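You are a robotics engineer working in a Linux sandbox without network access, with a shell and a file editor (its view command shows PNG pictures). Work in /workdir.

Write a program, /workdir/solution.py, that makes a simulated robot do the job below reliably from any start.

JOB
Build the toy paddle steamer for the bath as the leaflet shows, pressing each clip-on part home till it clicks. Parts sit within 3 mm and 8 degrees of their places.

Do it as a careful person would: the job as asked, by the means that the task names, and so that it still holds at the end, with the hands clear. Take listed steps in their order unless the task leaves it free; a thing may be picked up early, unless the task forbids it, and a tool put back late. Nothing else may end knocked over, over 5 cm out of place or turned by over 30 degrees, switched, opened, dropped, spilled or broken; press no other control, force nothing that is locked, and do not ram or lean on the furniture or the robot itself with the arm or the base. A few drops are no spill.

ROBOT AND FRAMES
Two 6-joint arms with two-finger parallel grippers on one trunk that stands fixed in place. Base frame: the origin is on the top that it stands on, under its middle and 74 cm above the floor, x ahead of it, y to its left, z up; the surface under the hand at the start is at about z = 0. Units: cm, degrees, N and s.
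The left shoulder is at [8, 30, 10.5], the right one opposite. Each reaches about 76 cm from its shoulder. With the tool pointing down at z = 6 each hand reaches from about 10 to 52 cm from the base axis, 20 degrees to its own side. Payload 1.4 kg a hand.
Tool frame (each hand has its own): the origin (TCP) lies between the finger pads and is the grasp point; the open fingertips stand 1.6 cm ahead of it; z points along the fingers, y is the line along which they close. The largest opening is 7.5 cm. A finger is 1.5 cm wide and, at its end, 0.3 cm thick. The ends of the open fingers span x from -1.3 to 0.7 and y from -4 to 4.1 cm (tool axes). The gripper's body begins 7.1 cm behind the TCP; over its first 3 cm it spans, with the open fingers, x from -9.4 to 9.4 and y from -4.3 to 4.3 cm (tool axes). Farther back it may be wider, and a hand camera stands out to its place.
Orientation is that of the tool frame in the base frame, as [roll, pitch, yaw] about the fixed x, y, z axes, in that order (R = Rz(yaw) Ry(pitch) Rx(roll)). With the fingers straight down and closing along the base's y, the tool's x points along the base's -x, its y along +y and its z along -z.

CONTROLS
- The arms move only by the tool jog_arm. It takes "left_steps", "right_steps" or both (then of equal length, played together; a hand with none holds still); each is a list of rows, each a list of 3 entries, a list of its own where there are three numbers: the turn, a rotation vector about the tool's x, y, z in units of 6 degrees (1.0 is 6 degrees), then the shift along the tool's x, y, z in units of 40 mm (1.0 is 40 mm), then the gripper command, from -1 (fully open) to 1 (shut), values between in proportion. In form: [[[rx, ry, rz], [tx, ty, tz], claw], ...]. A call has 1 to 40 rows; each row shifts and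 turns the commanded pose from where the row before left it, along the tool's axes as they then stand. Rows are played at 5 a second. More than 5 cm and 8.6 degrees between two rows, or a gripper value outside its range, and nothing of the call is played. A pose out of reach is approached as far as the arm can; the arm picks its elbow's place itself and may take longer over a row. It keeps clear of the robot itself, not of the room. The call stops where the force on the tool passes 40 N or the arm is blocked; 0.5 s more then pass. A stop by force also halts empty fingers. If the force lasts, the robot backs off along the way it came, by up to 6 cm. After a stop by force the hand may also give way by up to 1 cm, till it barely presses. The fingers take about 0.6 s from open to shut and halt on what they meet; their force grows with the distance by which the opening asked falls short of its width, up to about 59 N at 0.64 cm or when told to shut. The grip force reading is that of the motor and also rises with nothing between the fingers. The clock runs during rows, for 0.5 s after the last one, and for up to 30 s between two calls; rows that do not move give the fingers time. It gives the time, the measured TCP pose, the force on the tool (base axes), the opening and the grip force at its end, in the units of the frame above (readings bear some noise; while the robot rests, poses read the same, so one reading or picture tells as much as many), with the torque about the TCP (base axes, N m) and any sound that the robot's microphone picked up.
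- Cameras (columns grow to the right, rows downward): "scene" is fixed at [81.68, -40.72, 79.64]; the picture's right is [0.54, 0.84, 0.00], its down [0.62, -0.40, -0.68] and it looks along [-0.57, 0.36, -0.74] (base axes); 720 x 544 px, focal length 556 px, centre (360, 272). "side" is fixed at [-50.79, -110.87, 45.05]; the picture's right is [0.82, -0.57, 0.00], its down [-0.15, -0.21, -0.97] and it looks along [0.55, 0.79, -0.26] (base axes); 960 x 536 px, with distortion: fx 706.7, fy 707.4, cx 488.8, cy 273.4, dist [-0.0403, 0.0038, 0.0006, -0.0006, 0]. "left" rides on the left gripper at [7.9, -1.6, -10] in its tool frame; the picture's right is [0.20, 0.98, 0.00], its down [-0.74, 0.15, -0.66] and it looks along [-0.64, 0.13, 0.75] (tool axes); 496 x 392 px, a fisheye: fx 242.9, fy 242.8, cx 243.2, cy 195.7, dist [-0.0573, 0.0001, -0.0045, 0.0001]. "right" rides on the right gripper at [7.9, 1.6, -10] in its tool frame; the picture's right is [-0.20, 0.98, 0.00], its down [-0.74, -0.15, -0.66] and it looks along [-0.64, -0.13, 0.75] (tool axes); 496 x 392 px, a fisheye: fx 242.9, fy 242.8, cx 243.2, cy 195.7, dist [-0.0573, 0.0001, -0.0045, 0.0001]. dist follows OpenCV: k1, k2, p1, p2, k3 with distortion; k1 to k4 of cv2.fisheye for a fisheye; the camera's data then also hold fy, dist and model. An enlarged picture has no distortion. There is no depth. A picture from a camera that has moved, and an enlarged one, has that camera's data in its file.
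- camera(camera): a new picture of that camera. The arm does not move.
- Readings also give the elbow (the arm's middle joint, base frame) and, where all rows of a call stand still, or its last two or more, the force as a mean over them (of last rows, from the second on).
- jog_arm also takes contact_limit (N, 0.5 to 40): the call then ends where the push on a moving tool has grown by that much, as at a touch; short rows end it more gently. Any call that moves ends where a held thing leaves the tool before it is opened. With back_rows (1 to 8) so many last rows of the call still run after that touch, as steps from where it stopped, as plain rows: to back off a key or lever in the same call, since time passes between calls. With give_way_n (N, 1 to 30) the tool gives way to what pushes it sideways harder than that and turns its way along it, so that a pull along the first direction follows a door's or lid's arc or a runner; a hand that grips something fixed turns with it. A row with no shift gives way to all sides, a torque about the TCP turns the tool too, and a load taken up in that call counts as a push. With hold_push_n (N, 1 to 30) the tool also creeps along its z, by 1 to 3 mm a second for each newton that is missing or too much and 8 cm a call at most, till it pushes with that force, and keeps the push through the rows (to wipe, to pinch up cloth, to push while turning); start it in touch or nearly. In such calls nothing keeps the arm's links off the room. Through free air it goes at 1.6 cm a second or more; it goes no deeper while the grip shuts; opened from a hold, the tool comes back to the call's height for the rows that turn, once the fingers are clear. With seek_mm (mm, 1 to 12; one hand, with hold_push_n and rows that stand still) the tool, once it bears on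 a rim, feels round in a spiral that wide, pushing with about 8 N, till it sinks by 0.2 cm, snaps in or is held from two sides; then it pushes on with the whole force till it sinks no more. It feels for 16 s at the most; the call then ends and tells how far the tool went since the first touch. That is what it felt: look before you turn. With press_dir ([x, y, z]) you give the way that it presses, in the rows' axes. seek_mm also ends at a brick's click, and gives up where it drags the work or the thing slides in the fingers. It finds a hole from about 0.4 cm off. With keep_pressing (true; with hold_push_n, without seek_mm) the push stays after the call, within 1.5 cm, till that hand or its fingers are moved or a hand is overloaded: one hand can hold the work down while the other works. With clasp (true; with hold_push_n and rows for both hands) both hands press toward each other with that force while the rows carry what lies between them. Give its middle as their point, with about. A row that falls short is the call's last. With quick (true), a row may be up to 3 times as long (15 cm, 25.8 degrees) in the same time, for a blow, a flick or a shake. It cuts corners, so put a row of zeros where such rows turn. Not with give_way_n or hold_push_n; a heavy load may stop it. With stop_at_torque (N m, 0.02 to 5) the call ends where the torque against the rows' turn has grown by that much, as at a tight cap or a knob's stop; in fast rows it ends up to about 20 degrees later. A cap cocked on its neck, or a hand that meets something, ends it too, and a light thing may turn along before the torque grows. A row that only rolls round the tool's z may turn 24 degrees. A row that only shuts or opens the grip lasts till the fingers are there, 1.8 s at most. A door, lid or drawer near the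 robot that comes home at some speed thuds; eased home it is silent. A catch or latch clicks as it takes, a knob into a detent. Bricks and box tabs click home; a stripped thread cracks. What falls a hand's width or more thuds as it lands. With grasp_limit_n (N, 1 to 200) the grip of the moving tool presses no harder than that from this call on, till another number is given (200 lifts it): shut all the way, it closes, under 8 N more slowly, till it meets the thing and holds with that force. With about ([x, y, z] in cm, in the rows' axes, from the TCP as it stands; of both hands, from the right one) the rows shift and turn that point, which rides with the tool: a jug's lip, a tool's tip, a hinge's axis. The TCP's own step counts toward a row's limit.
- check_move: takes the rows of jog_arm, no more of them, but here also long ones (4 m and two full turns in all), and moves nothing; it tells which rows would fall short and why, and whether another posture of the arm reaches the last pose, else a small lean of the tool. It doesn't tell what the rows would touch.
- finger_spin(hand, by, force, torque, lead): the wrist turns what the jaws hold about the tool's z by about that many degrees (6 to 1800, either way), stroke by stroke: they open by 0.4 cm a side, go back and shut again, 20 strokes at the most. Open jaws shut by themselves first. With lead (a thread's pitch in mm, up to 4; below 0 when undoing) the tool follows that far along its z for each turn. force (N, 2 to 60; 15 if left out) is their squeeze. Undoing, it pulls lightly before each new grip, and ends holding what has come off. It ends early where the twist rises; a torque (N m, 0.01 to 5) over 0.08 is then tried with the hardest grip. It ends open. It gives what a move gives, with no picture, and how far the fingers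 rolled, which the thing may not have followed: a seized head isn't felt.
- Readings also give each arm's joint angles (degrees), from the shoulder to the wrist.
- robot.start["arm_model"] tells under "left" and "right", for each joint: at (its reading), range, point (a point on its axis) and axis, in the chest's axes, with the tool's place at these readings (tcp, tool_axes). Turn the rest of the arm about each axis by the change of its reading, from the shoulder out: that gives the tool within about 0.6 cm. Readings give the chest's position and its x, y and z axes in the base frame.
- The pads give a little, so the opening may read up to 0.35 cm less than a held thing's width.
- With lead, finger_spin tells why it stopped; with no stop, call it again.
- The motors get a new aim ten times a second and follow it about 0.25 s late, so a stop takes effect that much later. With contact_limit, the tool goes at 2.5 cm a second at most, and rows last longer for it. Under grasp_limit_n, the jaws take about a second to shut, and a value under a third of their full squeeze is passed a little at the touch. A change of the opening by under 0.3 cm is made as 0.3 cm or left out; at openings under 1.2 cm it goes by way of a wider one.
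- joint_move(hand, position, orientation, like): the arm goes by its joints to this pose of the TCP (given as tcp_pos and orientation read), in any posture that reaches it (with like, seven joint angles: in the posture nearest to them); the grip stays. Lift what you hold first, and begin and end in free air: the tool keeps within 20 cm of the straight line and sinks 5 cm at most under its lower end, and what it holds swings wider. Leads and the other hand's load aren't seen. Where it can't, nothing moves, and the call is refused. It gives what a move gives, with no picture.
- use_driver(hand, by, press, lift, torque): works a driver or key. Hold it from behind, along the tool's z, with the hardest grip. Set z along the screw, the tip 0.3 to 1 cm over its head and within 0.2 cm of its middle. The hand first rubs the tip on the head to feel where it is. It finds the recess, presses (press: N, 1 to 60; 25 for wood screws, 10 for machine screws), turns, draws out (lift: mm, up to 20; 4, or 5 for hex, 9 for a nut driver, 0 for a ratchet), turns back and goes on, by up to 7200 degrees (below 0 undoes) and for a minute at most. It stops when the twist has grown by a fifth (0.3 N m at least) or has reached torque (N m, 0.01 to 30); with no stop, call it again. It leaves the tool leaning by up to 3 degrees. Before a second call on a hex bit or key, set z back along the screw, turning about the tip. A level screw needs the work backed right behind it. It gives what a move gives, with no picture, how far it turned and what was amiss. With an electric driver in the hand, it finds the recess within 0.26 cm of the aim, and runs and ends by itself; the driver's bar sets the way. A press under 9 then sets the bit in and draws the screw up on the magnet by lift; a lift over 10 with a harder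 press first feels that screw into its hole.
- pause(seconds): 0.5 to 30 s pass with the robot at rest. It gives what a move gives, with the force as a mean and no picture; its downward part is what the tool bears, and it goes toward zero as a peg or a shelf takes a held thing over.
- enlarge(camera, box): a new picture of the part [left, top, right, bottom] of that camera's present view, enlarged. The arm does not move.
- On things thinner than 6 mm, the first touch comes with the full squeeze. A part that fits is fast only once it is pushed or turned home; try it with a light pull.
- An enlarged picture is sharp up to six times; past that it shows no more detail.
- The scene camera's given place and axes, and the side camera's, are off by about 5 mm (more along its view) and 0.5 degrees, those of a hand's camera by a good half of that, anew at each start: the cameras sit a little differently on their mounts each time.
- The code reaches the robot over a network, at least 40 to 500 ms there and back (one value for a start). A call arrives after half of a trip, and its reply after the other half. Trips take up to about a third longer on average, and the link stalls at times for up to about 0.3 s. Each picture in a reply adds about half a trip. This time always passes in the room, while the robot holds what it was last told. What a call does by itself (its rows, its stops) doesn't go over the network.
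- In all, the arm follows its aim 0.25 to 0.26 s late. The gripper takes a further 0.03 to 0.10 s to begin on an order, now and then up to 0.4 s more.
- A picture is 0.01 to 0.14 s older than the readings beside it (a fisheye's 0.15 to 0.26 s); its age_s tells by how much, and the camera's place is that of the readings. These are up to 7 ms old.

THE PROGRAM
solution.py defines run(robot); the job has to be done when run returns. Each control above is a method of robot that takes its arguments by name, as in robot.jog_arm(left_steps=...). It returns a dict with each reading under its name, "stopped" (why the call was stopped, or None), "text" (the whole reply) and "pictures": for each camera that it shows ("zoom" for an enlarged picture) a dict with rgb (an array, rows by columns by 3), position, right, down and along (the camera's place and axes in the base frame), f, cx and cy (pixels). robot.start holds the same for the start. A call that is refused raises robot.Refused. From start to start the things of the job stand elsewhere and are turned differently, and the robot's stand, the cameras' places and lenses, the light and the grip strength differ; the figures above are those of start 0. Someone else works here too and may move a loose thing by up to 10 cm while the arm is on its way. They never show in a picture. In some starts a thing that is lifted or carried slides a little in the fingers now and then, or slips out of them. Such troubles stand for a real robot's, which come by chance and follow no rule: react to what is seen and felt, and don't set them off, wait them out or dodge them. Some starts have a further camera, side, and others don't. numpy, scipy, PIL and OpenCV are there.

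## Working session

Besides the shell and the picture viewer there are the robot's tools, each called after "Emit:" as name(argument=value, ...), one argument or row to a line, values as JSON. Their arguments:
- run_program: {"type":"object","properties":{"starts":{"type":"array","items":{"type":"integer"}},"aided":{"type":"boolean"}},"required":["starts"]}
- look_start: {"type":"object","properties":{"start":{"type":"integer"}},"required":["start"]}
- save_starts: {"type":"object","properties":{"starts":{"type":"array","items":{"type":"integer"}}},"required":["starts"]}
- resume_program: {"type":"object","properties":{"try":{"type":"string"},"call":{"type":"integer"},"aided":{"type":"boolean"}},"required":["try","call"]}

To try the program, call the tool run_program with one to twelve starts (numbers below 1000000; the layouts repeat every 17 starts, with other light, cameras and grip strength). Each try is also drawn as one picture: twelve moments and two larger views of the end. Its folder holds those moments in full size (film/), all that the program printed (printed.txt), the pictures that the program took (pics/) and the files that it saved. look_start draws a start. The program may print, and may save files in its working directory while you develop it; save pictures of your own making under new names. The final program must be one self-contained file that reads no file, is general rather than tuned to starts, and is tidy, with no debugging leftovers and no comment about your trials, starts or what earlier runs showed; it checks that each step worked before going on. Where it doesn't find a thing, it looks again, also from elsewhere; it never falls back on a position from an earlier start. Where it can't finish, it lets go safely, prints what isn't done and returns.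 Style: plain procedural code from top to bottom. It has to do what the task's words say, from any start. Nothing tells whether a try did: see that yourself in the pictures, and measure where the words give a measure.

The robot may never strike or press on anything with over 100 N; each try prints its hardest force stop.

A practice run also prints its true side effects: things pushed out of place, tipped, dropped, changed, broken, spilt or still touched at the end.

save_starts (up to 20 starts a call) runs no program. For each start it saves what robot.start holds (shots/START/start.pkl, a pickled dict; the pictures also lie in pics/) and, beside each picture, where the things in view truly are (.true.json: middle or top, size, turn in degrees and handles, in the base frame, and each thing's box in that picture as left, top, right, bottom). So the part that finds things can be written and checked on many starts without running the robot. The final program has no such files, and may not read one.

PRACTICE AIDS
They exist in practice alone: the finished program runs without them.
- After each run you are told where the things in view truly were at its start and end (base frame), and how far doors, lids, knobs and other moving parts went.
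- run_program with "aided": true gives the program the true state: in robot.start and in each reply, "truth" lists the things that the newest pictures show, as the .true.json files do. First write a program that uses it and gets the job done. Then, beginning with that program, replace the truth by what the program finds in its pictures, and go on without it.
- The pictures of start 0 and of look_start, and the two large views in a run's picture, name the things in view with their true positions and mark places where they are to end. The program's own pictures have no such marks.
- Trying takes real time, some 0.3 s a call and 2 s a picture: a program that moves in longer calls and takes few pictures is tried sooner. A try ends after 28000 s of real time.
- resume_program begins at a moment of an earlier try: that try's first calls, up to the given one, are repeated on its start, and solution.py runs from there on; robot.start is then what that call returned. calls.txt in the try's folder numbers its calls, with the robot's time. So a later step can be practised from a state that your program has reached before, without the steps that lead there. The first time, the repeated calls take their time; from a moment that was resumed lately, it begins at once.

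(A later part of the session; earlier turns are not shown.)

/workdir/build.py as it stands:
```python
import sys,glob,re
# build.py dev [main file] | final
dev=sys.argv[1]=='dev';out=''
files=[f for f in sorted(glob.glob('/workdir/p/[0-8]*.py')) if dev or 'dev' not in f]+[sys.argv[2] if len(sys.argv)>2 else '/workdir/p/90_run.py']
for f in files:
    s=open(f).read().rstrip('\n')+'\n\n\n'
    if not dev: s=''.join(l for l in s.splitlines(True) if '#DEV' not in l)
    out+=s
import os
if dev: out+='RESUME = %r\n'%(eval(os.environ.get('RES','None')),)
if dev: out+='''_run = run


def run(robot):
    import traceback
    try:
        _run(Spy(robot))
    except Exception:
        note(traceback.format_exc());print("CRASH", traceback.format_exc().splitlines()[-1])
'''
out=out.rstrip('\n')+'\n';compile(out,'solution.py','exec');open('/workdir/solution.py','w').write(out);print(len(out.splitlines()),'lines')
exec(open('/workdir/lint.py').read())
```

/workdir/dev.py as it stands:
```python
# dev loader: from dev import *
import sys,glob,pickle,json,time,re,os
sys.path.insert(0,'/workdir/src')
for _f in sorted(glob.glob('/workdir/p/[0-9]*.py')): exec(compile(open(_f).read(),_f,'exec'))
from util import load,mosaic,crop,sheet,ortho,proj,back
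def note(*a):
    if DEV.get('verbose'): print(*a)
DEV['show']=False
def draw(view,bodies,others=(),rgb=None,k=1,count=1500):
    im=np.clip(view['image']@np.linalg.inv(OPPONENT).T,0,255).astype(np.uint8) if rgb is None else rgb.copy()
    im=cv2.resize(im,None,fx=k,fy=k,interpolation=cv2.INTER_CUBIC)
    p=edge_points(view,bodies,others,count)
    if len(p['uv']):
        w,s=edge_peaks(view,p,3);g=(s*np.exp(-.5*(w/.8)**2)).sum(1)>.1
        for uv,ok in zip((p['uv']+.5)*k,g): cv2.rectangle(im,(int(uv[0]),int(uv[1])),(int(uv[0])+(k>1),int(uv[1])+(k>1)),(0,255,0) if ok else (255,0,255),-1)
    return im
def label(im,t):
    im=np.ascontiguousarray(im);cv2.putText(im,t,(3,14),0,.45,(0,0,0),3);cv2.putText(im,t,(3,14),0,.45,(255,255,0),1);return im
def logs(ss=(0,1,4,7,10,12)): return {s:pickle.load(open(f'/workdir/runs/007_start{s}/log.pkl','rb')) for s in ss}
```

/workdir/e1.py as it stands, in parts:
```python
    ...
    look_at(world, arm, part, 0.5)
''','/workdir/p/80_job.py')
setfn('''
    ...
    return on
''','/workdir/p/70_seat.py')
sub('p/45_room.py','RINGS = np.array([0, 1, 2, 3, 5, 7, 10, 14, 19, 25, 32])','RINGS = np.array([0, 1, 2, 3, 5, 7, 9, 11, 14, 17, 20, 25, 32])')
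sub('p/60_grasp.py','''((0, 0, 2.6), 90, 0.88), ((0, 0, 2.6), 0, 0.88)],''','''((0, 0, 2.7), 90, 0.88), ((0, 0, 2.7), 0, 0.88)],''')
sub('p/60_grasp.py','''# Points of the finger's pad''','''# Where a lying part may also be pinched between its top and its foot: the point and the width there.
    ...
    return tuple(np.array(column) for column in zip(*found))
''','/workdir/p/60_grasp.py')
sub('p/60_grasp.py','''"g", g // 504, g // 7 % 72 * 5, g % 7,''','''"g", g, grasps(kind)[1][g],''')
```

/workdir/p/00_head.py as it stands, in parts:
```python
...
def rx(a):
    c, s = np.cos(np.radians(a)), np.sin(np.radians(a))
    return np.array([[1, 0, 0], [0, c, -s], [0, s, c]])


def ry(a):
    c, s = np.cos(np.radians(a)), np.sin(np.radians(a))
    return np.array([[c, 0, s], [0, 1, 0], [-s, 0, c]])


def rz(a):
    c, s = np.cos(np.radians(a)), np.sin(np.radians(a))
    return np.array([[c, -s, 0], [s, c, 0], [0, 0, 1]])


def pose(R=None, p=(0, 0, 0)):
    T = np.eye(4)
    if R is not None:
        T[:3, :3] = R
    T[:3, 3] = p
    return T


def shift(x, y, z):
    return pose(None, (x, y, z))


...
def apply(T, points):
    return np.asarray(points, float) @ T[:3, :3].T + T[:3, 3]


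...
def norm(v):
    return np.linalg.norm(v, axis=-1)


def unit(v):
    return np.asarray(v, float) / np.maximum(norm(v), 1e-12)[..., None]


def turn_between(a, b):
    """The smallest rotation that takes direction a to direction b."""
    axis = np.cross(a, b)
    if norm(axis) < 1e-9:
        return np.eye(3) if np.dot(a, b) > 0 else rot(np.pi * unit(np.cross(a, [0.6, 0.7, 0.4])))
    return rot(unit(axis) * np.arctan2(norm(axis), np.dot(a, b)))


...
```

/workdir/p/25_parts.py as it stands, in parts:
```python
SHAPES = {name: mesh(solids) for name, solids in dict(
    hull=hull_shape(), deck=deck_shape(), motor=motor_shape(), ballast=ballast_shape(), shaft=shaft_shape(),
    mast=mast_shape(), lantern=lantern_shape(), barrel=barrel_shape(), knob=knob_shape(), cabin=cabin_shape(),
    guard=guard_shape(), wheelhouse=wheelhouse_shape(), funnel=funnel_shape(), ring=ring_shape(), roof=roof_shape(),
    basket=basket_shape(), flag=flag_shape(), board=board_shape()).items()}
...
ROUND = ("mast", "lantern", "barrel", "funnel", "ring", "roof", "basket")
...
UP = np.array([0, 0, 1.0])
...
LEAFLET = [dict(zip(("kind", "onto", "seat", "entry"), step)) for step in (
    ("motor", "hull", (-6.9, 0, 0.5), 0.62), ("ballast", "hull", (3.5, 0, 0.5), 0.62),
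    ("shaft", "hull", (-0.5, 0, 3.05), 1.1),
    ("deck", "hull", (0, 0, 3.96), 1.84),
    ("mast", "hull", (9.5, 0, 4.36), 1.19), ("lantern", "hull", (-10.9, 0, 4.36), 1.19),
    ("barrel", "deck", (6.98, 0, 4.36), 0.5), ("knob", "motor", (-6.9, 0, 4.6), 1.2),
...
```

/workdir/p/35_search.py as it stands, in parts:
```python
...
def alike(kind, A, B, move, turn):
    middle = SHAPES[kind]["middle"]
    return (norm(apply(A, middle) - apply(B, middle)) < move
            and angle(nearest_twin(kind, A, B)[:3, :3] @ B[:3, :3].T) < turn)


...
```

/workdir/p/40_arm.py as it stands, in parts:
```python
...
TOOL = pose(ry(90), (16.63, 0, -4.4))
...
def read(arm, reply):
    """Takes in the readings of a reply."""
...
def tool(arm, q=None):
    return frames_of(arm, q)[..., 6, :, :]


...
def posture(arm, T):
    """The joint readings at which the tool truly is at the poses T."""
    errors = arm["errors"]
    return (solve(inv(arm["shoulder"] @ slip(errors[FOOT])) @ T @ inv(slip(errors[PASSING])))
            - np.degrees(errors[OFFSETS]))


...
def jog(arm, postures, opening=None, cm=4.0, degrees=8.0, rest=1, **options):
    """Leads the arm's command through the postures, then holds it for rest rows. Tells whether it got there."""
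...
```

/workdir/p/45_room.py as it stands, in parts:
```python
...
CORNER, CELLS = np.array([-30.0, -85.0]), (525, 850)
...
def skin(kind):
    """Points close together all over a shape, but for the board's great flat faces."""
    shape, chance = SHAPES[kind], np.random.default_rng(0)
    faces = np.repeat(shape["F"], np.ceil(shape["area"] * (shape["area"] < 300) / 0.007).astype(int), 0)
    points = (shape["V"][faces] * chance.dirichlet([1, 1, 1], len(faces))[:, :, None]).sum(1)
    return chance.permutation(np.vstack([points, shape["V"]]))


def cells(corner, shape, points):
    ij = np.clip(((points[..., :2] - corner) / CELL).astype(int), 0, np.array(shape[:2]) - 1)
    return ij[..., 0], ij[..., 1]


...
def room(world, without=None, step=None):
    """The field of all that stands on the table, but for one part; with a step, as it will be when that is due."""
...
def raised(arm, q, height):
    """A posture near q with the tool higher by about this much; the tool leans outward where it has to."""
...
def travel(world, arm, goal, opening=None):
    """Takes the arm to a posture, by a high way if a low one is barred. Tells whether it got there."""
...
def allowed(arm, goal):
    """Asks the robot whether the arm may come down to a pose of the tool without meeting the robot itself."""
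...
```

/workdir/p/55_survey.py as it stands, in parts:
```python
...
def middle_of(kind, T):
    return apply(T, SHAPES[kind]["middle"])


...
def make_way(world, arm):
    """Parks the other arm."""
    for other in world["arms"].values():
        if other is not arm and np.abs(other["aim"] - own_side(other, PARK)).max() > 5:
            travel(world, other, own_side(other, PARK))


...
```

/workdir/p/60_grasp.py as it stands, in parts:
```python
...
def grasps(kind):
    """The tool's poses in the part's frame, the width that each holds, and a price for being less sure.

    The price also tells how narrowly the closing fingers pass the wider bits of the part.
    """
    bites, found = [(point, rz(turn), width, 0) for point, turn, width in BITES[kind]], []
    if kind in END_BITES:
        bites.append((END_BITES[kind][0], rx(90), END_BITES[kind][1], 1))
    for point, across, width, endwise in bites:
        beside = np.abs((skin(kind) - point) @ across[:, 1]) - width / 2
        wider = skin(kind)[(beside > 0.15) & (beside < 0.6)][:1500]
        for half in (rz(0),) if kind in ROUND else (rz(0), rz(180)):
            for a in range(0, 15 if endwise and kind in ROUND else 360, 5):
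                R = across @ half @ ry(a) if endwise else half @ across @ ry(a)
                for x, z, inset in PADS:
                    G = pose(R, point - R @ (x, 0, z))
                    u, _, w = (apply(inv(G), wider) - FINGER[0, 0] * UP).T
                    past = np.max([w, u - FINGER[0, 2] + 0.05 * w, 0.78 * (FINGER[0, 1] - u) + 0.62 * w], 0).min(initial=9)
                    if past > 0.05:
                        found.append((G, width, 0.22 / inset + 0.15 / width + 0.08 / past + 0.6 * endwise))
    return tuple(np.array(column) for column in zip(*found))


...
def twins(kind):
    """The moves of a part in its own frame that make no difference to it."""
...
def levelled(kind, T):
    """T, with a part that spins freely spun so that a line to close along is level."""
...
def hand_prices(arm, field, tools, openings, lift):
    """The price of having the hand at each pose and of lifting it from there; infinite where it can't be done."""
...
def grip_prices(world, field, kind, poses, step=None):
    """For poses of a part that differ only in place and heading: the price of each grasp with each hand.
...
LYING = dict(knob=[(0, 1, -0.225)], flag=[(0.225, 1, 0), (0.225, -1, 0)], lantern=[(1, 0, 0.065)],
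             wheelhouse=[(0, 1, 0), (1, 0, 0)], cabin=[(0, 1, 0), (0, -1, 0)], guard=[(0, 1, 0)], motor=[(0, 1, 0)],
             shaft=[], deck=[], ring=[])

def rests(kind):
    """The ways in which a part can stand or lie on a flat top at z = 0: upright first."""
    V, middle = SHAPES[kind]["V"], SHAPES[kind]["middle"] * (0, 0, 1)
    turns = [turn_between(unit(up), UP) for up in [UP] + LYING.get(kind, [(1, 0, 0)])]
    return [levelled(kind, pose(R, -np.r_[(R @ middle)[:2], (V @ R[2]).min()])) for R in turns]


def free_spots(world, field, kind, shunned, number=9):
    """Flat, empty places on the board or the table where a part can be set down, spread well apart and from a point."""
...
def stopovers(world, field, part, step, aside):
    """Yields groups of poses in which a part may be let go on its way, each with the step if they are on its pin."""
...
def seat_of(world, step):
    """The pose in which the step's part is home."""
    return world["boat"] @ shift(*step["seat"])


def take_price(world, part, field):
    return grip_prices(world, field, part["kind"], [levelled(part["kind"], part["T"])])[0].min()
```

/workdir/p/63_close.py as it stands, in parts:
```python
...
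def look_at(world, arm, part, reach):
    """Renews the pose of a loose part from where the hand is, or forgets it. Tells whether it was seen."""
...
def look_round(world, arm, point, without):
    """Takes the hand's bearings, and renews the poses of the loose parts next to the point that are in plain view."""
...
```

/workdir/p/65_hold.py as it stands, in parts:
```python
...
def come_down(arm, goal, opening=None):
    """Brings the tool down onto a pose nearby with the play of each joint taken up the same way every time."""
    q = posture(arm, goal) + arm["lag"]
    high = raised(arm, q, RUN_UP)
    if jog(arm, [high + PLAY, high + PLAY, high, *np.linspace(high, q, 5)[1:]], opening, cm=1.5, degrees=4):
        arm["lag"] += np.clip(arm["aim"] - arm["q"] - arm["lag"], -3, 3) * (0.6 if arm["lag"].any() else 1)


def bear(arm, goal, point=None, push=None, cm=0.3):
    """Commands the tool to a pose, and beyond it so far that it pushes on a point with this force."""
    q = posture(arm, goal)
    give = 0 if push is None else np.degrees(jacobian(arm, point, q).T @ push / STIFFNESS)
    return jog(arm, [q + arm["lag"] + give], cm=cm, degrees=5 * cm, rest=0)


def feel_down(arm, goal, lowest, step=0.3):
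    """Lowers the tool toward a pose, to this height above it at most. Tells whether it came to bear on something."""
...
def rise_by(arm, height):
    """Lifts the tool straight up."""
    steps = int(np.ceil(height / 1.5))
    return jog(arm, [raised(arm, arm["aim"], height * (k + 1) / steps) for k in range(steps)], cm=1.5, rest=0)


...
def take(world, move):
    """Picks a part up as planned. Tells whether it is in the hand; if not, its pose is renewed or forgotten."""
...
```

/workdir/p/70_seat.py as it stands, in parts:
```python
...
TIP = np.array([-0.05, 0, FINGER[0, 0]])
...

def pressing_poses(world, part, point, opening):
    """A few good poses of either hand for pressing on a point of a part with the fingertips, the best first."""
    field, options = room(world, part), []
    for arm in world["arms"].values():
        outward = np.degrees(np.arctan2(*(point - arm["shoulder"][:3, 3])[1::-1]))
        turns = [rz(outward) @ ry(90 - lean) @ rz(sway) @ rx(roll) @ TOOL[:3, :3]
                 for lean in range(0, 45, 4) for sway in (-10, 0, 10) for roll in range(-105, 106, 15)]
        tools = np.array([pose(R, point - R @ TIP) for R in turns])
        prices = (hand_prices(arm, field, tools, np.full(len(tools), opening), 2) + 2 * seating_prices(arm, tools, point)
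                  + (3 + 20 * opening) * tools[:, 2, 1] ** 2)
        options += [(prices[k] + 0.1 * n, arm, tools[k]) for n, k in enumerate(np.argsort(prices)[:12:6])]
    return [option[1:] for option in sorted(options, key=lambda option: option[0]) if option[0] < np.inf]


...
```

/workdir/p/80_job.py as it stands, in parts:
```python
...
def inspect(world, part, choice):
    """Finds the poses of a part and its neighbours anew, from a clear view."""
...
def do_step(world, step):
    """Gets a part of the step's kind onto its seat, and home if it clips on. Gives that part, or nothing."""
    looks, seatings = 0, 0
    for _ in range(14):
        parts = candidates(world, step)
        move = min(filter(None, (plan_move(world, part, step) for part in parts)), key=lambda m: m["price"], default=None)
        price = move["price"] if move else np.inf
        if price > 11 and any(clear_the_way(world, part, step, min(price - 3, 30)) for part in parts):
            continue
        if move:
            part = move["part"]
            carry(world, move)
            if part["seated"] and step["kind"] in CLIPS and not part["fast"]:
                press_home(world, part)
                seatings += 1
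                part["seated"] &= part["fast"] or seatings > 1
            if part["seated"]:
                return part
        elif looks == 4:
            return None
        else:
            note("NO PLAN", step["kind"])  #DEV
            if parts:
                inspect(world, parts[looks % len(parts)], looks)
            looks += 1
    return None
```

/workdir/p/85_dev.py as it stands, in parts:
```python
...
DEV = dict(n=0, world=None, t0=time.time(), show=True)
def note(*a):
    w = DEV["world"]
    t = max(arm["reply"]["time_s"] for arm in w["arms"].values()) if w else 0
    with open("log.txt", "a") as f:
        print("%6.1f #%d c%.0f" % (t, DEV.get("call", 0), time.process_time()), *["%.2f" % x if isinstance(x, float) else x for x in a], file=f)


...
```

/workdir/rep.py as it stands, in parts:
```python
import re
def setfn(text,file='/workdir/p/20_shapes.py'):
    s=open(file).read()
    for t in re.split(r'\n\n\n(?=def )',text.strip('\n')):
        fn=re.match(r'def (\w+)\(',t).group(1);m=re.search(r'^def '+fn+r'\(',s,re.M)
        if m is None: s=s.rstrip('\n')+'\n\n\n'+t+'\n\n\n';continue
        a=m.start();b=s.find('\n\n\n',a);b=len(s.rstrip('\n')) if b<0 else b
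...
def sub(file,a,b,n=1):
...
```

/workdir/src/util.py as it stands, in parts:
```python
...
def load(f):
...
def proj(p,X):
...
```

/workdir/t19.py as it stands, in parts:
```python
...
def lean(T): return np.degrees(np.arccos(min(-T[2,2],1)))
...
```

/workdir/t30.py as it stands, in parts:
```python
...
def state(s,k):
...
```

```bash
cd /workdir; python - <<'EOF'
from rep import *
sub('p/60_grasp.py','for half in (rz(0),) if kind in ROUND else (rz(0), rz(180)):','for half in (rz(0),) if kind in ROUND and not endwise else (rz(0), rz(180)):')
EOF
(python t19.py 0 1 2 3 4 5 6 7 8 > v/t19a.txt 2>&1 &) ; python t19.py 9 10 11 12 13 14 15 16 > v/t19b.txt 2>&1; sleep 45; cat v/t19a.txt v/t19b.txt
```

```text
Still running in the background as job /tmp/bash_jobs.1000/766f4d03ed49 (pid 11366).
```

```bash
cd /workdir; cat v/t19a.txt v/t19b.txt
```

```text
0 62s ['244796'] guar:r6(35>54)r2(4>5) whee:r6(5>4)r4(39>50)r2(10>10) ring:????NONE[16. 23.  0.] flag:l14(38>54)r3(10>10)
1 52s ['244796'] ball:l5(38>35)r3(10>9) lant:l7(8>8)l4(46>39) knob:[flag]l5(0>0)l8(37>65) guar:r6(45>44)r3(20>19) guar:r6(44>44)r2(4>4) bask:l5(0>0)r3(15>14)
2 146s ['244796'] knob:????NONE[52.  8.  1.] guar:r7(28>54)r2(0>0) flag:r16(7>7)r12(47>44)r3(24>24)
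3 71s ['250636'] knob:l12(2>2)l8(37>64) guar:r6(34>54)r2(10>9) flag:l16(2>2)r12(47>44)r3(24>24)
4 95s ['253200'] knob:l11(7>7)r8(37>65) guar:l7(45>44)r3(15>15) guar:r6(35>54)r2(4>5) funn:r7(5>4)r4(45>44) bask:l5(0>0)r2(15>15) flag:l16(2>2)r12(47>45)r3(25>25)
9 86s ['175816'] lant:l7(23>23)l4(51>35) knob:l12(2>2)r8(37>65) funn:r6(0>0)r3(40>50)
10 65s ['248124'] ball:l5(9>10)r3(4>4) lant:l7(3>3)r4(46>39) funn:r7(1>0)r4(45>44) flag:r13(47>44)r3(19>19)
11 57s ['248124'] ball:l8(0>0)l6(40>50)r3(4>4) cabi:r3(4>4)r2(10>9) guar:r6(34>54)r2(4>4) funn:r8(6>9)r4(45>44)
12 81s ['250680'] knob:l9(47>54)l2(9>9) cabi:r4(20>20)l2(15>14) guar:r6(32>50)l2(4>4) funn:r7(45>45)l3(45>44) ring:????NONE[23. 33.  0.] flag:l16(2>2)r12(47>44)r3(24>24)
13 68s ['252456'] ball:l7(20>20)r5(40>50)r3(4>4) knob:l14(26>7)l8(37>64) guar:r9(0>0)r6(45>44)r2(0>0) bask:l5(0>0)r2(10>9) flag:r15(29>65)r3(19>19)
14 64s ['252456'] ball:l5(41>29)r3(4>4) lant:l9(26>10)l4(51>34) knob:l12(24>2)l7(42>60) guar:r6(44>44)r2(10>9) funn:r6(10>10)l4(45>44) bask:l5(24>24)r2(15>14)
```

```bash
cd /workdir; cat t30.py; sleep 120; cat v/t19a.txt v/t19b.txt | grep -E "^(5|6|7|8|15|16) "
```

```text
# picture of the NONE cases: height map round the part
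from t19 import *
cases=[(0,14),(2,7),(3,11),(5,12),(5,13),(11,17),(12,14),(12,17),(14,5),(15,13),(16,10),(16,18)]
def state(s,k):
    w=fixed(s);w['ground']=fixed_heights(w)
    for p in w['parts']: p.update(fast=True,searches=0,last=None)
    for step in LEAFLET[:k]:
        ps=[p for p in w['parts'] if p['kind']==step['kind'] and not p['seated']]
        p=min(ps,key=lambda p:take_price(w,p,room(w,p))) if len(ps)>1 else ps[0]
        p['T'],p['seated']=seat_of(w,step),True
    ps=[p for p in w['parts'] if p['kind']==LEAFLET[k]['kind'] and not p['seated']]
    return w,max(ps,key=lambda p:take_price(w,p,room(w,p)))
if __name__=='__main__':
  ims=[]
  for s,k in cases:
    w,p=state(s,k);c=middle_of(p['kind'],p['T']);h=room(w)['layers'][...,0];i,j=cells(CORNER,CELLS,c);R=60
    im=cv2.applyColorMap(np.clip(np.sqrt(h[i-R:i+R,j-R:j+R][::-1,::-1]/12)*255,0,255).astype(np.uint8),cv2.COLORMAP_TURBO)
    im=cv2.resize(im,(360,360),interpolation=0);cv2.circle(im,(180,180),2,(255,255,255),-1)
    ims.append(label(im,'%d %s up%s'%(s,p['kind'],np.round(p['T'][2,:3],1))))
    print(s,p['kind'],c,'take %.1f'%take_price(w,p,room(w,p)),'boat',apply(inv(w['boat']),c),[a['shoulder'][:2,3]+a['errors'][9:11] for a in w['arms'].values()])
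  cv2.imwrite('v/s.jpg',np.vstack([np.hstack(ims[i:i+4]) for i in range(0,12,4)]))
5 80s ['253200'] ball:l7(47>40)l3(10>9) lant:l7(23>23)l4(46>39) knob:l11(2>2)l8(37>65) guar:l7(44>44)l3(15>14) guar:l10(0>0)l6(45>44)l2(4>4) funn:????NONE[ 41. -13.   2.] funn:????NONE[ 34. -37.   1.] flag:l15(7>7)r11(47>44)r3(19>19)
6 35s ['259328'] funn:r6(25>25)r4(49>39) flag:l17(47>44)r4(34>34)
7 39s ['261888'] ball:l8(20>19)l6(39>50)r3(0>0) knob:l9(47>54)l2(20>20) flag:l16(2>2)r12(47>44)r3(25>25)
15 52s ['252456'] moto:[funnel]r8(25>9)l2(10>9) lant:l7(8>8)l4(46>40) barr:l6(40>50)r2(4>4) knob:l12(2>2)l7(42>60) funn:r6(5>4)l3(45>44)
16 46s ['261068'] knob:l11(20>12)r7(42>60) guar:r6(46>44)r2(15>15) guar:r9(4>4)r6(45>44)r2(10>10) flag:l16(2>2)r12(47>45)r3(25>25)
```

```bash
cd /workdir; sed -i 's/^cases=.*/cases=[(0,14),(12,14),(2,7),(5,12)]/; s/range(0,12,4)/range(0,4,4)/' t30.py; python t30.py; cat v/t19a.txt | tail -1; python - <<'EOF'
import sys;sys.path.insert(0,'/workdir')
from dev import *
ims=[]
for s,X in ((0,(16,23,.4)),(12,(23,33,.4)),(2,(52,8,1)),(5,(41,-13,2))):
    r=glob.glob('runs/0[12][019]_start%d'%s)[0]
    ps=[load(f) for f in sorted(glob.glob(r+'/pics/*zoom.png'))]
    best=[]
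    for p in ps:
        uv=proj(p,X);d=(np.array(X)-p['position'])@p['along']
        if d>0 and (uv>60).all() and (uv<436).all(): best.append((p['f']/d,p))
    best.sort(key=lambda b:-b[0])
    ims.append(best[0][1]['rgb'][:,:,::-1] if best else np.zeros((496,496,3),np.uint8))
a=cv2.imread('v/s.jpg');b=np.hstack([cv2.resize(i,(360,360)) for i in ims]);cv2.imwrite('v/s.jpg',np.vstack([a,b]))
EOF
```

```text
0 ring [16.34 23.45  0.4 ] take inf boat [-30.63 -22.25  -0.5 ] [array([ 7.72, 30.75]), array([  7.31, -29.24])]
12 ring [22.58 32.89  0.4 ] take inf boat [-31.53 -22.45  -0.5 ] [array([ 9.82, 30.13]), array([  2.08, -29.91])]
2 knob [52.38  8.48  0.8 ] take 3.6 boat [-26.33   9.95  -0.1 ] [array([ 5.91, 29.58]), array([  5.98, -30.62])]
5 funnel [ 41.46 -12.77   1.9 ] take inf boat [12.27 -1.25  1.  ] [array([ 8.8 , 27.37]), array([  7.59, -32.55])]
7 39s ['261888'] ball:l8(20>19)l6(39>50)r3(0>0) knob:l9(47>54)l2(20>20) flag:l16(2>2)r12(47>44)r3(25>25)
```

View /workdir/v/s.jpg

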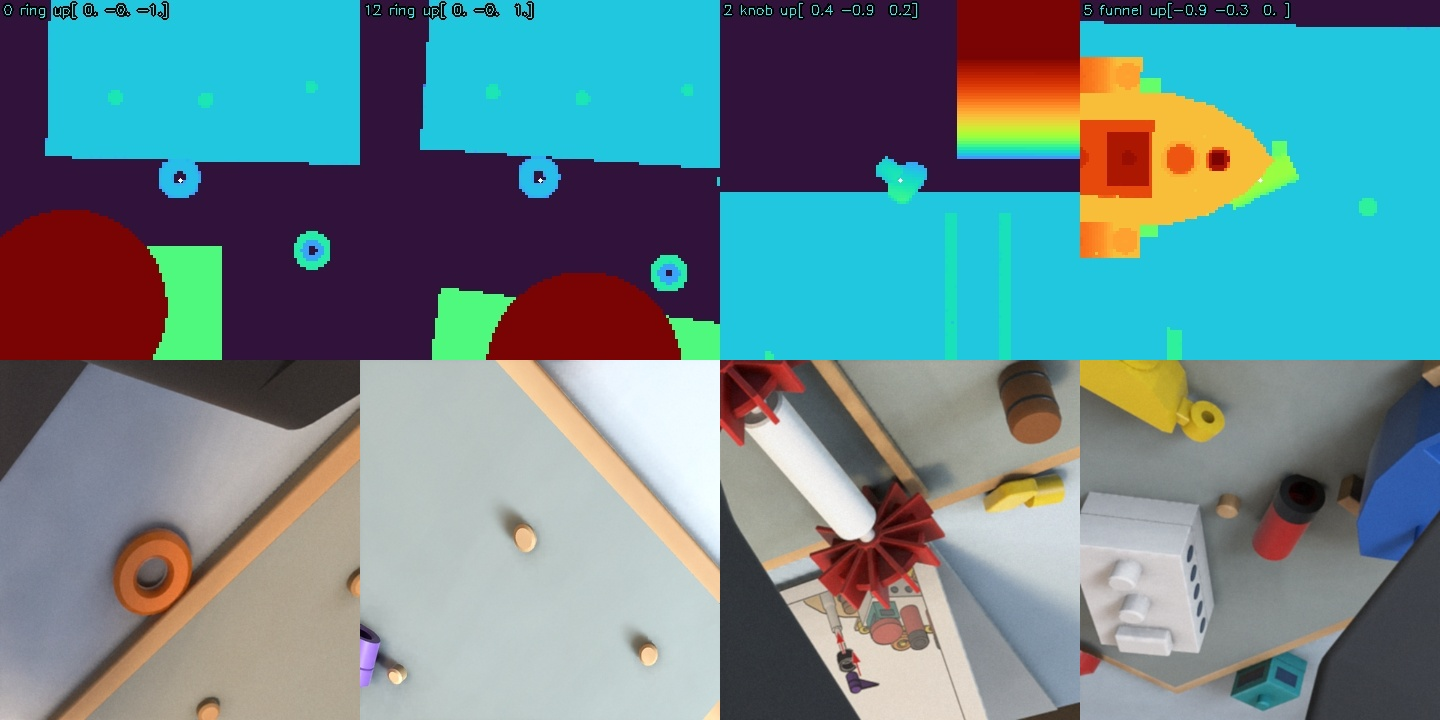

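```bash
cd /workdir; cat v/t19a.txt | tail -2; cat > t38.py <<'EOF'
from t30 import *
w,p=state(2,7);kind='knob';step=LEAFLET[7];field=room(w,p)
(take,),(tk,)=grip_prices(w,field,kind,[levelled(kind,p['T'])])
G,W_,P_=grasps(kind)
for h in (0,1):
    for g in np.argsort(take[h])[:6]:
        if take[h,g]<np.inf: print(h,g,W_[g],take[h,g],G[g][:3,2],G[g][:3,1],'lean',lean(p['T']@twins(kind)[tk[h,g]]@G[g]))
print(np.isfinite(take).sum(1))
print('seat',grip_prices(w,field,kind,[seat_of(w,step)],step)[0].min((0,2)),w['boat'][:3,3])
for poses,on in stopovers(w,field,p,step,False):
    pr=grip_prices(w,field,kind,poses,on)[0];print(len(poses),pr.min(),(pr+take).min())
print(p['T'])
EOF
python t38.py
```

```text
7 39s ['261888'] ball:l8(20>19)l6(39>50)r3(0>0) knob:l9(47>54)l2(20>20) flag:l16(2>2)r12(47>44)r3(25>25)
8 43s ['261888'] ball:l8(9>10)r6(50>40)r3(10>10) barr:l4(29>10)r2(4>4) knob:l11(12>12)l8(37>65) guar:r9(0>0)r6(45>44)r2(4>4) bask:l5(14>14)r3(15>14) flag:r13(47>44)r3(24>24)
0 3643 2.8 3.5904915 [ 0.71 -0.71 -0.  ] [-0. -0. -1.] lean 23.238336016344665
0 3391 2.8 3.5904915 [-0.71  0.71  0.  ] [-0. -0. -1.] lean 23.238336016344665
0 3384 2.8 3.613502 [-0.77  0.64  0.  ] [-0. -0. -1.] lean 27.71986354385678
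0 3636 2.8 3.613502 [ 0.77 -0.64 -0.  ] [-0. -0. -1.] lean 27.71986354385678
0 3398 2.8 3.629483 [-0.64  0.77  0.  ] [-0. -0. -1.] lean 19.000186537337463
0 3650 2.8 3.629483 [ 0.64 -0.77 -0.  ] [-0. -0. -1.] lean 19.000186537337445
[12  0]
seat [3.16 1.12] [ 42.42 -17.85   0.9 ]
11 1.1621559 inf
81 0.59431857 inf
162 1.4429423 inf
[[-0.72 -0.44 -0.53 53.12]
 [ 0.56  0.08 -0.82  9.63]
 [ 0.41 -0.89  0.19  0.53]
 [ 0.    0.    0.    1.  ]]
```

```bash
cd /workdir; cat > e2.py <<'EOF'
from rep import *
setfn('''
def rest_at(kind, R):
    """The pose, turned like this, in which a part touches a flat top at z = 0 over the origin."""
    return pose(R, -np.r_[(R @ (SHAPES[kind]["middle"] * UP))[:2], (SHAPES[kind]["V"] @ R[2]).min()])


def rests(kind):
    """The ways in which a part can stand or lie on a flat top: upright first."""
    return [levelled(kind, rest_at(kind, turn_between(unit(up), UP))) for up in [UP] + LYING.get(kind, [(1, 0, 0)])]


def plan_move(world, part, step, aside=False):
    """The first move of the cheapest way to get a part to its seat, with stopovers where they help; or nothing.

    With aside, the part is only to be put out of the way, ready for its step. As a last resort, a part that leans is
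    set down as it is, to fall flat.
    """
    kind, field = part["kind"], room(world, part)
    ends, steps, start = [seat_of(world, step)], [step], levelled(kind, part["T"])
    (take,), (taken,) = grip_prices(world, field, kind, [start])
    prices, placed = grip_prices(world, room(world, part, step) if aside else field, kind, ends, step)
    take, first = take + part["failed"], prices + (np.inf if aside else 0)
    if np.isinf(take.min()) or np.isinf(prices.min()):
        return None
    for poses, on_pin in stopovers(world, field, part, step, aside):
        if (take + first).min() < (5 if len(ends) == 1 else 11):
            break
        ends, steps = ends + poses, steps + [on_pin] * len(poses)
        prices, placed = (np.concatenate(both) for both in
                          zip((prices, placed), grip_prices(world, field, kind, poses, on_pin)))
        first = np.concatenate([prices[:1], prices[1:] + np.inf])
        for _ in range(3):
            first[1:] = prices[1:] + 0.5 + (prices[1:] + first.min(0)).min((1, 2), keepdims=True)
        first[0] += np.inf if aside else 0
    poses = [pose(rz(a), spot) @ rest_at(kind, start[:3, :3]) for a in range(0, 360, 30)
             for spot in (free_spots(world, field, kind, None, 3) if np.isinf((take + first).min()) else ())]
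    if poses and part["moves"] < 5:
        ends, steps = poses, [None] * len(poses)
        prices, placed = grip_prices(world, field, kind, poses)
        first = prices + 20
    total = take + first
    s, h, g = np.unravel_index(total.argmin(), total.shape)
    if np.isinf(total[s, h, g]):
        return None
    note("plan", kind, "take %.2f (best %.2f) put %.2f total %.2f (seat best %.2f)" % (take[h, g], take.min(), prices[s, h, g], total[s, h, g], prices[0].min()), "h", h, "g", g, grasps(kind)[1][g], "end", s + 999 * (steps[0] is None), len(ends), ends[s][:3, 3], ends[s][2, 2])  #DEV
    return dict(part=part, arm=list(world["arms"].values())[h], grasp=grasps(kind)[0][g], width=grasps(kind)[1][g],
                start=start @ twins(kind)[taken[h, g]], end=ends[s] @ twins(kind)[placed[s, h, g]], step=steps[s],
                last=s == 0 and steps[s] is step, price=total[s, h, g], arms=list(world["arms"].values()))
''','/workdir/p/60_grasp.py')
s=open('/workdir/p/60_grasp.py').read()
a=s.index('def rest_at');b=s.find('\n\n\n',a);fn=s[a:b];s=s[:a]+s[b+3:]
i=s.index('def rests');s=s[:i]+fn+'\n\n\n'+s[i:]
open('/workdir/p/60_grasp.py','w').write(s.rstrip('\n')+'\n\n\n')
sub('p/70_seat.py','''def pressing_poses(''','''def pointing(arm, point):
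    """The turns of the tool in which an arm may point down at a place."""
    outward = np.degrees(np.arctan2(*(point - arm["shoulder"][:3, 3])[1::-1]))
    return [rz(outward) @ ry(90 - lean) @ rz(sway) @ rx(roll) @ TOOL[:3, :3]
            for lean in range(-24, 57, 4) for sway in (-10, 0, 10) for roll in range(-105, 106, 15)]


def pressing_poses(''')
sub('p/70_seat.py','''        outward = np.degrees(np.arctan2(*(point - arm["shoulder"][:3, 3])[1::-1]))
        turns = [rz(outward) @ ry(90 - lean) @ rz(sway) @ rx(roll) @ TOOL[:3, :3]
                 for lean in range(0, 45, 4) for sway in (-10, 0, 10) for roll in range(-105, 106, 15)]
        tools = np.array([pose(R, point - R @ TIP) for R in turns])
''','''        tools = np.array([pose(R, point - R @ TIP) for R in pointing(arm, point)])
''')
open('/workdir/p/75_drag.py','w').write('''# ---------------------------------------------------------------- sliding a part out of a corner

def plan_drag(world, part):
    """A way to slide a part by its top to where it can be taken: arm, tool's pose, point of contact and shift."""
    kind, field = part["kind"], room(world, part)
    points, middle = apply(part["T"], skin(kind)[:400]), middle_of(kind, part["T"])
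    apart = norm((points - middle)[:, :2])
    point = np.r_[middle[:2], points[apart < apart.min() + 0.4, 2].max()]
    ground, ways, plans = cv2.erode(field["layers"][..., 0], np.ones((3, 3), np.uint8)), [], []
    for heading in range(0, 360, 30):
        for length in (2.5, 5, 8, 12):
            way = length * world["boat"][:3, :3] @ rz(heading)[:, 0]
            moved = points + np.linspace(0, 1, 25)[:, None, None] * way
            rub = (ground[cells(CORNER, CELLS, moved)] > moved[..., 2] + 0.15).mean(1)
            if rub.max() > rub[0] + 0.02:
                break
            ways.append((take_price(world, dict(part, T=shift(*way) @ part["T"]), field) + 0.1 * length, way))
    for arm in world["arms"].values():
        tools = np.array([pose(R, point - R @ (TIP - np.clip(2.4 * R[2], -0.6, 0.6) * (1, 0, 0)))
                          for R in pointing(arm, point)])
        for price, way in sorted(ways, key=lambda pair: pair[0])[:12]:
            prices = np.max([hand_prices(arm, field, shift(*share * way) @ tools, np.zeros(len(tools)), 2.5)
                             for share in (0, 0.33, 0.67, 1)], 0)
            plans.append((price + prices.min(), arm, tools[prices.argmin()], point, way))
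    return [plan[1:] for plan in sorted(plans, key=lambda plan: plan[0])[:6] if plan[0] < np.inf]


def drag(world, part):
    """Slides a part that can't be taken to a better place, with a fingertip on its top. Tells whether it tried."""
    kind, planned = part["kind"], part["T"]
    for arm, goal, point, way in plan_drag(world, part):
        note("PUSH", kind, arm["hand"], way, "tool z", goal[:3, 2], posture(arm, goal))  #DEV
        make_way(world, arm)
        if not allowed(arm, goal) or not travel(world, arm, raised(arm, posture(arm, goal), 4), 2):
            continue
        arm["lag"], off = np.zeros(6), np.zeros(3)
        look_round(world, arm, point, part)
        for reach in (0.8, 0.3, 0.3):
            look_at(world, arm, part, reach)
            if part["T"] is None or not alike(kind, part["T"], planned, 1.5, 20):
                return True
            off = middle_of(kind, part["T"]) - middle_of(kind, planned)
            come_down(arm, shift(*off + UP) @ goal)
        jog(arm, [], 0, rest=3)
        if feel_down(arm, shift(*off) @ goal, -1.0, 0.25):
            start, push = tool(arm), 1.5 * unit(way) - 3 * UP
            for done in np.linspace(0, 1, int(norm(way)) + 2)[:, None] * way:
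                if not bear(arm, shift(*done) @ start, point + done, push, 0.4) or norm(arm["force"][:2]) > 20:
                    break
                note("      drag", (tool(arm) - start)[:3, 3] - done, arm["force"])  #DEV
            part.update(T=shift(*(tool(arm) - start)[:2, 3], 0) @ part["T"], failed=0)
        rise_by(arm, 4)
        jog(arm, [], 2, rest=2)
        look_at(world, arm, part, 1.5)
        return True
    return False
''')
sub('p/80_job.py','''        elif looks == 4:
            return None
        else:
            note("NO PLAN", step["kind"])  #DEV
            if parts:
                inspect(world, parts[looks % len(parts)], looks)
''','''        elif looks == 6:
            return None
        else:
            note("NO PLAN", step["kind"])  #DEV
            if parts and not (looks % 2 and drag(world, parts[looks // 2 % len(parts)])):
                inspect(world, parts[looks // 2 % len(parts)], looks // 2)
''')
sub('p/80_job.py','for _ in range(14):','for _ in range(16):')
EOF
python e2.py; python build.py dev; cat > t39.py <<'EOF'
from t30 import *
for s,k in ((0,14),(12,14),(2,7)):
    w,p=state(s,k);t=time.time()
    for arm,goal,point,way in plan_drag(w,p)[:3]: print(s,arm['hand'],way,goal[:3,2],goal[:3,1],posture(arm,goal),take_price(w,dict(p,T=shift(*way)@p['T']),room(w,p)))
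    print(time.time()-t)
m=plan_move(w,p,LEAFLET[7]);print(m['price'],m['end'])
EOF
python t39.py
```

```text
2732 lines
0 left [-1.3  -2.13 -0.  ] [-0.19  0.33 -0.93] [ 0.98 -0.04 -0.21] [-53.73  -0.63  46.25  65.36   1.98  41.54] 1.7514989
0 left [-2.2  -1.19 -0.  ] [-0.19  0.33 -0.93] [ 0.98 -0.04 -0.21] [-53.73  -0.63  46.25  65.36   1.98  41.54] 1.86585
0 left [-0.13 -5.   -0.  ] [-0.19  0.33 -0.93] [ 0.97  0.21 -0.13] [-51.45   0.68  45.41  64.84   2.85  28.65] 1.6572245
4.721504211425781
12 left [-1.1   2.25  0.  ] [-0.17 -0.21 -0.96] [-0.94  0.34  0.1 ] [ 34.67  -6.29  47.96  58.89  -6.31 -36.69] 1.7148403
12 left [-2.07  1.4   0.  ] [-0.24 -0.22 -0.95] [-0.93  0.34  0.16] [ 33.61  -2.17  45.6   60.78  -5.34 -38.13] 1.7658856
12 left [-2.49  0.17  0.  ] [-0.4  -0.07 -0.91] [-0.76  0.59  0.29] [ 22.32   5.3   40.25  64.3    2.1  -34.41] 1.8018543
5.630337238311768
2 left [ 1.25  2.16 -0.  ] [ 0.49 -0.04 -0.87] [ 0.86 -0.12  0.49] [-33.38  35.58  -2.98  31.04  13.05  66.59] 3.042757
2 left [ 2.17  1.25 -0.  ] [ 0.49 -0.04 -0.87] [ 0.86 -0.12  0.49] [-33.38  35.58  -2.98  31.04  13.05  66.59] 3.1575634
2 left [ 2.5   4.33 -0.  ] [ 0.44 -0.01 -0.9 ] [ 0.89 -0.13  0.43] [-33.11  38.49  -9.4   38.49  12.39  66.63] 3.0832856
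1.8326878547668457
26.021118 [[-0.91 -0.42 -0.05 36.17]
 [ 0.12 -0.15 -0.98 15.47]
 [ 0.41 -0.89  0.19  1.49]
 [ 0.    0.    0.    1.  ]]
```

```bash
cd /workdir; python sm.py 029; for s in 1 6 8 9; do echo == $s; awk '/STEP 3 /{f=1} /STEP 4 /{f=0} f' runs/029_start$s/log.txt | grep "touch\|sought\|SEEK\|MISS\|pressed\|grip off\|IS ON" | sed -E 's/ c[0-9]+ / /; s/\[ +/[/g; s/  +/ /g' | cut -c1-150; done
```

```text
== 029_start1
   159 ballast: P5s P5s P5s P5 g m S on? OK
   355 deck: P3 g m on? OK
   477 lantern: P7s g P4 g m S SNAP on? OK
   648 knob: P11s g P8 NP P12s P12s P12s g P11s g P8 g SNAP on? OK
   927 guard: P6s P6s g P3 P6s g SNAP on? OK
   1021 guard: P6s g SLIP cut DROP LOST-guar P2 g SNAP on? OK
   1183 funnel: P8 P3 g m SNAP on? OK
   1360 ring: NP P5 g on? OK
   1475 basket: P5s g P2 g on? PRESS on? PRESS on? P2 g on? PRESS on? PRESS on? OK
== 029_start3
   104 motor: P3 NP NP NP NP FAIL
== 029_start6
   141 ballast: P5 g m on? OK
   203 shaft: P3 g on? LOST-shaf P2 g on? OK
   294 deck: P3 g m S m S m m S m PB P4 g on? OK
   731 guard: P7 P9s G! P7 P10s g PB P7s P10s g P3 P10s g SNAP on? OK
   971 funnel: P6s P5 g m SNAP on? OK
   1045 funnel: P6s g P4 g m SNAP on? OK
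   1293 basket: P3 g on? PRESS on? PRESS on? P2 g on? PRESS on? PRESS on? OK
   1515 flag: P15s P15s g m m on? P6s g on? P2 g SNAP on? OK
== 029_start8
   94 motor: P3 g PB P2 g on? OK
   178 ballast: NP NP NP NP FAIL
   260 shaft: P3 g on? P2 g on? P2 g on? P2 g on? P2 g on? P2 g on? P2 g on? P2 g on? OK
   587 deck: P3 g m on? OK
   689 lantern: P7 G! P9 G! SLIP DROP LOST-lant P9 G! P7s G! P11 G! P7s P7s G! P9s G! P9s G! P11s STOP@876 G! P11s P11s P11s P11s P11s P11s G! P12s P12s P12s P12s P12s P12s P12s P12s P12s P12s P12s P12s 
   1119 knob: P11s G! P9s G! P11s P11s P11s G! P12s P12s P12s G! P12s P12s P12s G! P12s P12s P12s G! P12s P12s P12s G! NP NP P14s P14s P14s g PB NP P14s P14s P14s G! NP P11s G! FAIL
   1473 guard: P3 g PB P3 g SNAP on? OK
   1556 guard: NP NP NP NP FAIL
== 029_start9
   191 ballast: NP NP NP NP FAIL
   270 shaft: P3 g on? P2 g on? OK
   380 deck: P3 g m S on? OK
   510 lantern: P7s g P4 g SNAP on? OK
   677 knob: P11s g P8 g SNAP on? OK
   841 guard: P5 P10s G! LOST-guar P6s P10s g P2 P10s g PB P2 P10s g SNAP on? OK
   1127 funnel: P6s P5s P6s P6s g P4 P6s g SNAP on? OK
   1252 funnel: P6s g P4 g SNAP on? OK
   1544 basket: P5 g on? PRESS on? PRESS on? P2 g on? PRESS on? PRESS on? OK
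== 1
 382.4 #269 grip off plan [0.28 0.2 0.61] [-0. 0.04 -0.06]
 397.5 #282 touch [-0.43 -0.17 -0.03] [-0.07 0.01 1.67] entry 1.84 aim [0. 0. 0.] [3.3 3.5 10.4]
 397.5 #282 MISS deck 1 bias [0.02 0.11 -0.1 ]
 416.3 #298 touch [0.11 -0.18 0.23] [0.02 0.04 0.11] entry 1.84 aim [0.04 0.16 -0.1 ] [2.8 2.4 8.1]
 421.3 #303 pressed False True
 426.1 #307 IS ON? deck 0.79 free 0.80 colour 0.90 [0.09 -0.35 0.69] [0.16 0.15 0.09] False False
== 6
 307.5 #275 grip off plan [0. 0.24 0.01] [-0.02 0.06 0.03]
 325.2 #289 touch [-0.27 0.42 0. ] [0.21 0.11 1.57] entry 1.84 aim [0. 0. 0.] [3. 1.5 9.6]
 325.2 #289 MISS deck 1 bias [-0.01 -0.09 -0.16]
 337.8 #301 touch [-0.14 0.93 0.08] [0.2 -0.13 1.48] entry 1.84 aim [-0.01 -0.09 -0.16] [3.8 2.3 6.5]
 337.8 #302 ODD jog_arm 302 ["right joints allow a turn about the tool's z of: [0.0, -240.0]", 'the right tool went since the first touch: [-0.17, 0.3
 350.1 #302 SEEK [-0.07 0.17 -0.87] [-0.3 0.3 2.4] tool z [0. 0.23 -0.97]
 350.1 #304 sought [2.86 -1.44 0.55] [-0.23 0.35 1. ] [-0.3 0.3 2.4]
 355.2 #309 pressed False False
 355.2 #309 MISS deck 2 bias [-0.01 -0.09 -0.16]
 368.1 #321 touch [-0.06 -0.85 -0.08] [-0.11 -0.07 1.9 ] entry 1.84 aim [-0.01 -0.09 -0.16] [3.4 1.1 7.9]
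 368.1 #322 ODD jog_arm 322 ["right joints allow a turn about the tool's z of: [0.0, -240.0]", 'the right tool went since the first touch: [-0.17, 0.2
 376.9 #322 SEEK [-0.17 0.24 -0.91] [-4.2 -2.5 -0.3] tool z [0. 0.24 -0.97]
 376.9 #324 sought [2.73 -1.93 0.48] [-0.21 0.31 1.06] [-4.2 -2.5 -0.3]
 382.2 #329 pressed False False
 382.2 #329 MISS deck 3 bias [-0.01 -0.09 -0.16]
 401.4 #346 touch [0.67 2.09 0.23] [0.5 0.18 1.19] entry 1.84 aim [-0.01 -0.09 -0.16] [-0.1 1.7 6. ]
 406.3 #351 pressed False False
 406.3 #351 MISS deck 4 bias [-0.01 -0.09 -0.16]
 413.1 #359 touch [0.32 0.49 0.2 ] [-0.01 -0.06 1.65] entry 1.84 aim [-0.01 -0.09 -0.16] [4.8 1.7 4.6]
 413.1 #360 ODD jog_arm 360 ["right joints allow a turn about the tool's z of: [0.0, -230.0]", 'the right tool went since the first touch: [0.03, 0.2,
 422.2 #360 SEEK [0.08 0.14 -0.93] [-0.6 0.7 3.6] tool z [-0.02 0.29 -0.96]
 422.2 #362 sought [3.25 -0.5 0.67] [-0.12 0.27 0.99] [-0.6 0.7 3.6]
 427.5 #367 pressed False False
 427.5 #367 MISS deck 5 bias [-0.01 -0.09 -0.16]
 458.5 #395 grip off plan [0.04 0.11 -0.06] [-0.07 0.01 -0.04]
 477.3 #411 touch [0.03 -0.38 0.16] [-0.02 0.02 0.14] entry 1.84 aim [0. 0. 0.] [2.4 0.3 4.2]
 483.5 #416 pressed False True
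 487.5 #420 IS ON? deck 0.81 free 0.80 colour 0.20 [-0.6 0.11 -0.07] [-0.06 -0.03 -0.14] True False
== 8
 602.5 #538 grip off plan [-0.1 0.06 -0.07] [0.13 0.01 -0.03]
 617.3 #550 touch [-0.49 -0.22 -0.03] [-0.08 0.01 1.65] entry 1.84 aim [0. 0. 0.] [4.7 3.3 6.8]
 617.3 #550 MISS deck 1 bias [0.01 0.12 -0.11]
 633.9 #567 touch [-0.02 -0.66 -0.11] [0.04 0.07 0.12] entry 1.84 aim [0.04 0.17 -0.11] [4.3 1. 11.2]
 638.0 #572 pressed False True
 641.3 #576 IS ON? deck 0.81 free 0.82 colour 0.89 [-0.08 -0.11 0.41] [0.21 0.17 0.1 ] False False
== 9
 399.3 #288 grip off plan [0.03 -0. -0. ] [-0.05 0.06 -0.02]
 420.8 #302 touch [0.29 0.01 0.11] [-0.05 0.05 1.64] entry 1.84 aim [0. 0. 0.] [3.7 2.6 5.6]
 420.8 #302 MISS deck 1 bias [-0.02 -0.07 -0.12]
 436.2 #314 touch [0.21 -0.01 -0.12] [-0.06 -0.04 1.67] entry 1.84 aim [0.01 -0.12 -0.12] [2.8 1.9 4.7]
 436.2 #315 ODD jog_arm 315 ["right joints allow a turn about the tool's z of: [0.0, -240.0]", 'the right tool went since the first touch: [-0.02, 0.2
 446.1 #315 SEEK [0. 0.29 -1.59] [-5.1 -3.1 -1.1] tool z [0.02 0.1 -1. ]
 446.1 #317 sought [0.03 -0.05 0.16] [0.04 0.04 0.02] [-5.1 -3.1 -1.1]
 452.3 #322 pressed False True
 456.4 #326 IS ON? deck 0.81 free 0.82 colour 0.95 [0.82 -0.79 0.11] [0.05 0.35 0.06] False False
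```

```bash
cd /workdir; cat runs/029_start1/printed.txt | head -20; for s in 1 6 8 9; do echo == $s; grep "settled deck" runs/029_start$s/log.txt | sed -E 's/ c[0-9]+ / /; s/\[ +/[/g; s/  +/ /g' | cut -c1-150 | head -5; done; python - <<'EOF'
import json,glob
print([ (t['name'],t.get('size'),t.get('centre') or t.get('middle')) for t in json.load(open(glob.glob('/workdir/shots/1/pics/*scene.true.json')[0]))] if isinstance(json.load(open(glob.glob('/workdir/shots/1/pics/*scene.true.json')[0])),list) else json.load(open(glob.glob('/workdir/shots/1/pics/*scene.true.json')[0])).keys())
EOF
```

```text
no click basket
== 1
 623.4 #438 settled deck 0.78 n 722 [0.01 -0.14 0.06] [-0.01 -0. 0.01]
 627.1 #441 settled deck 0.79 n 674 [-0. -0.05 0.02] [-0. -0. 0.]
 630.2 #443 settled deck 0.78 n 722 [0.04 -0.08 0.02] [-0. -0. 0.]
 635.6 #449 settled deck 0.76 n 703 [0.1 -0.07 0.03] [-0. -0. 0.01]
 643.4 #454 settled deck 0.78 n 693 [0.05 -0.08 0.03] [-0. -0. 0.]
== 6
 602.3 #514 settled deck 0.82 n 717 [0.13 -0.25 -0.16] [-0.01 0.01 -0. ]
 605.4 #517 settled deck 0.82 n 672 [-0.03 0. -0.02] [-0. 0. 0.]
 608.2 #519 settled deck 0.73 n 719 [-0.06 0.03 -0.06] [-0. 0.01 -0. ]
 611.0 #521 settled deck 0.74 n 716 [-0.01 0.08 -0.07] [-0.01 0. 0. ]
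 615.5 #527 settled deck 0.71 n 692 [0.04 0.04 -0.03] [-0. -0. 0.]
== 8
1093.2 #856 settled deck 0.55 n 676 [1.28 -0.51 0.49] [0. -0.02 -0.05]
1096.4 #859 settled deck 0.66 n 646 [0.19 0.02 0.08] [-0.01 -0. 0.02]
1099.3 #861 settled deck 0.66 n 668 [0.12 -0.02 0.23] [-0. -0.11 -0. ]
1102.2 #863 settled deck 0.78 n 661 [-0.18 -0. -0.02] [-0. 0.02 -0. ]
1105.3 #865 settled deck 0.83 n 640 [-0.05 0.02 0.03] [-0. 0.02 0. ]
== 9
 649.3 #457 settled deck 0.82 n 682 [0.43 -0.1 -0.21] [-0.01 0.02 0.01]
 653.1 #460 settled deck 0.83 n 683 [-0.02 -0.01 -0.02] [0. 0. 0.]
 656.5 #462 settled deck 0.77 n 715 [0.03 0.06 -0.02] [-0.01 0.01 0.01]
 659.9 #464 settled deck 0.77 n 714 [0.08 0.05 -0.03] [-0.01 0. 0.01]
 665.5 #470 settled deck 0.75 n 702 [0.04 0.03 -0.02] [-0. 0. 0.]
dict_keys(['time_s', 'things'])
```

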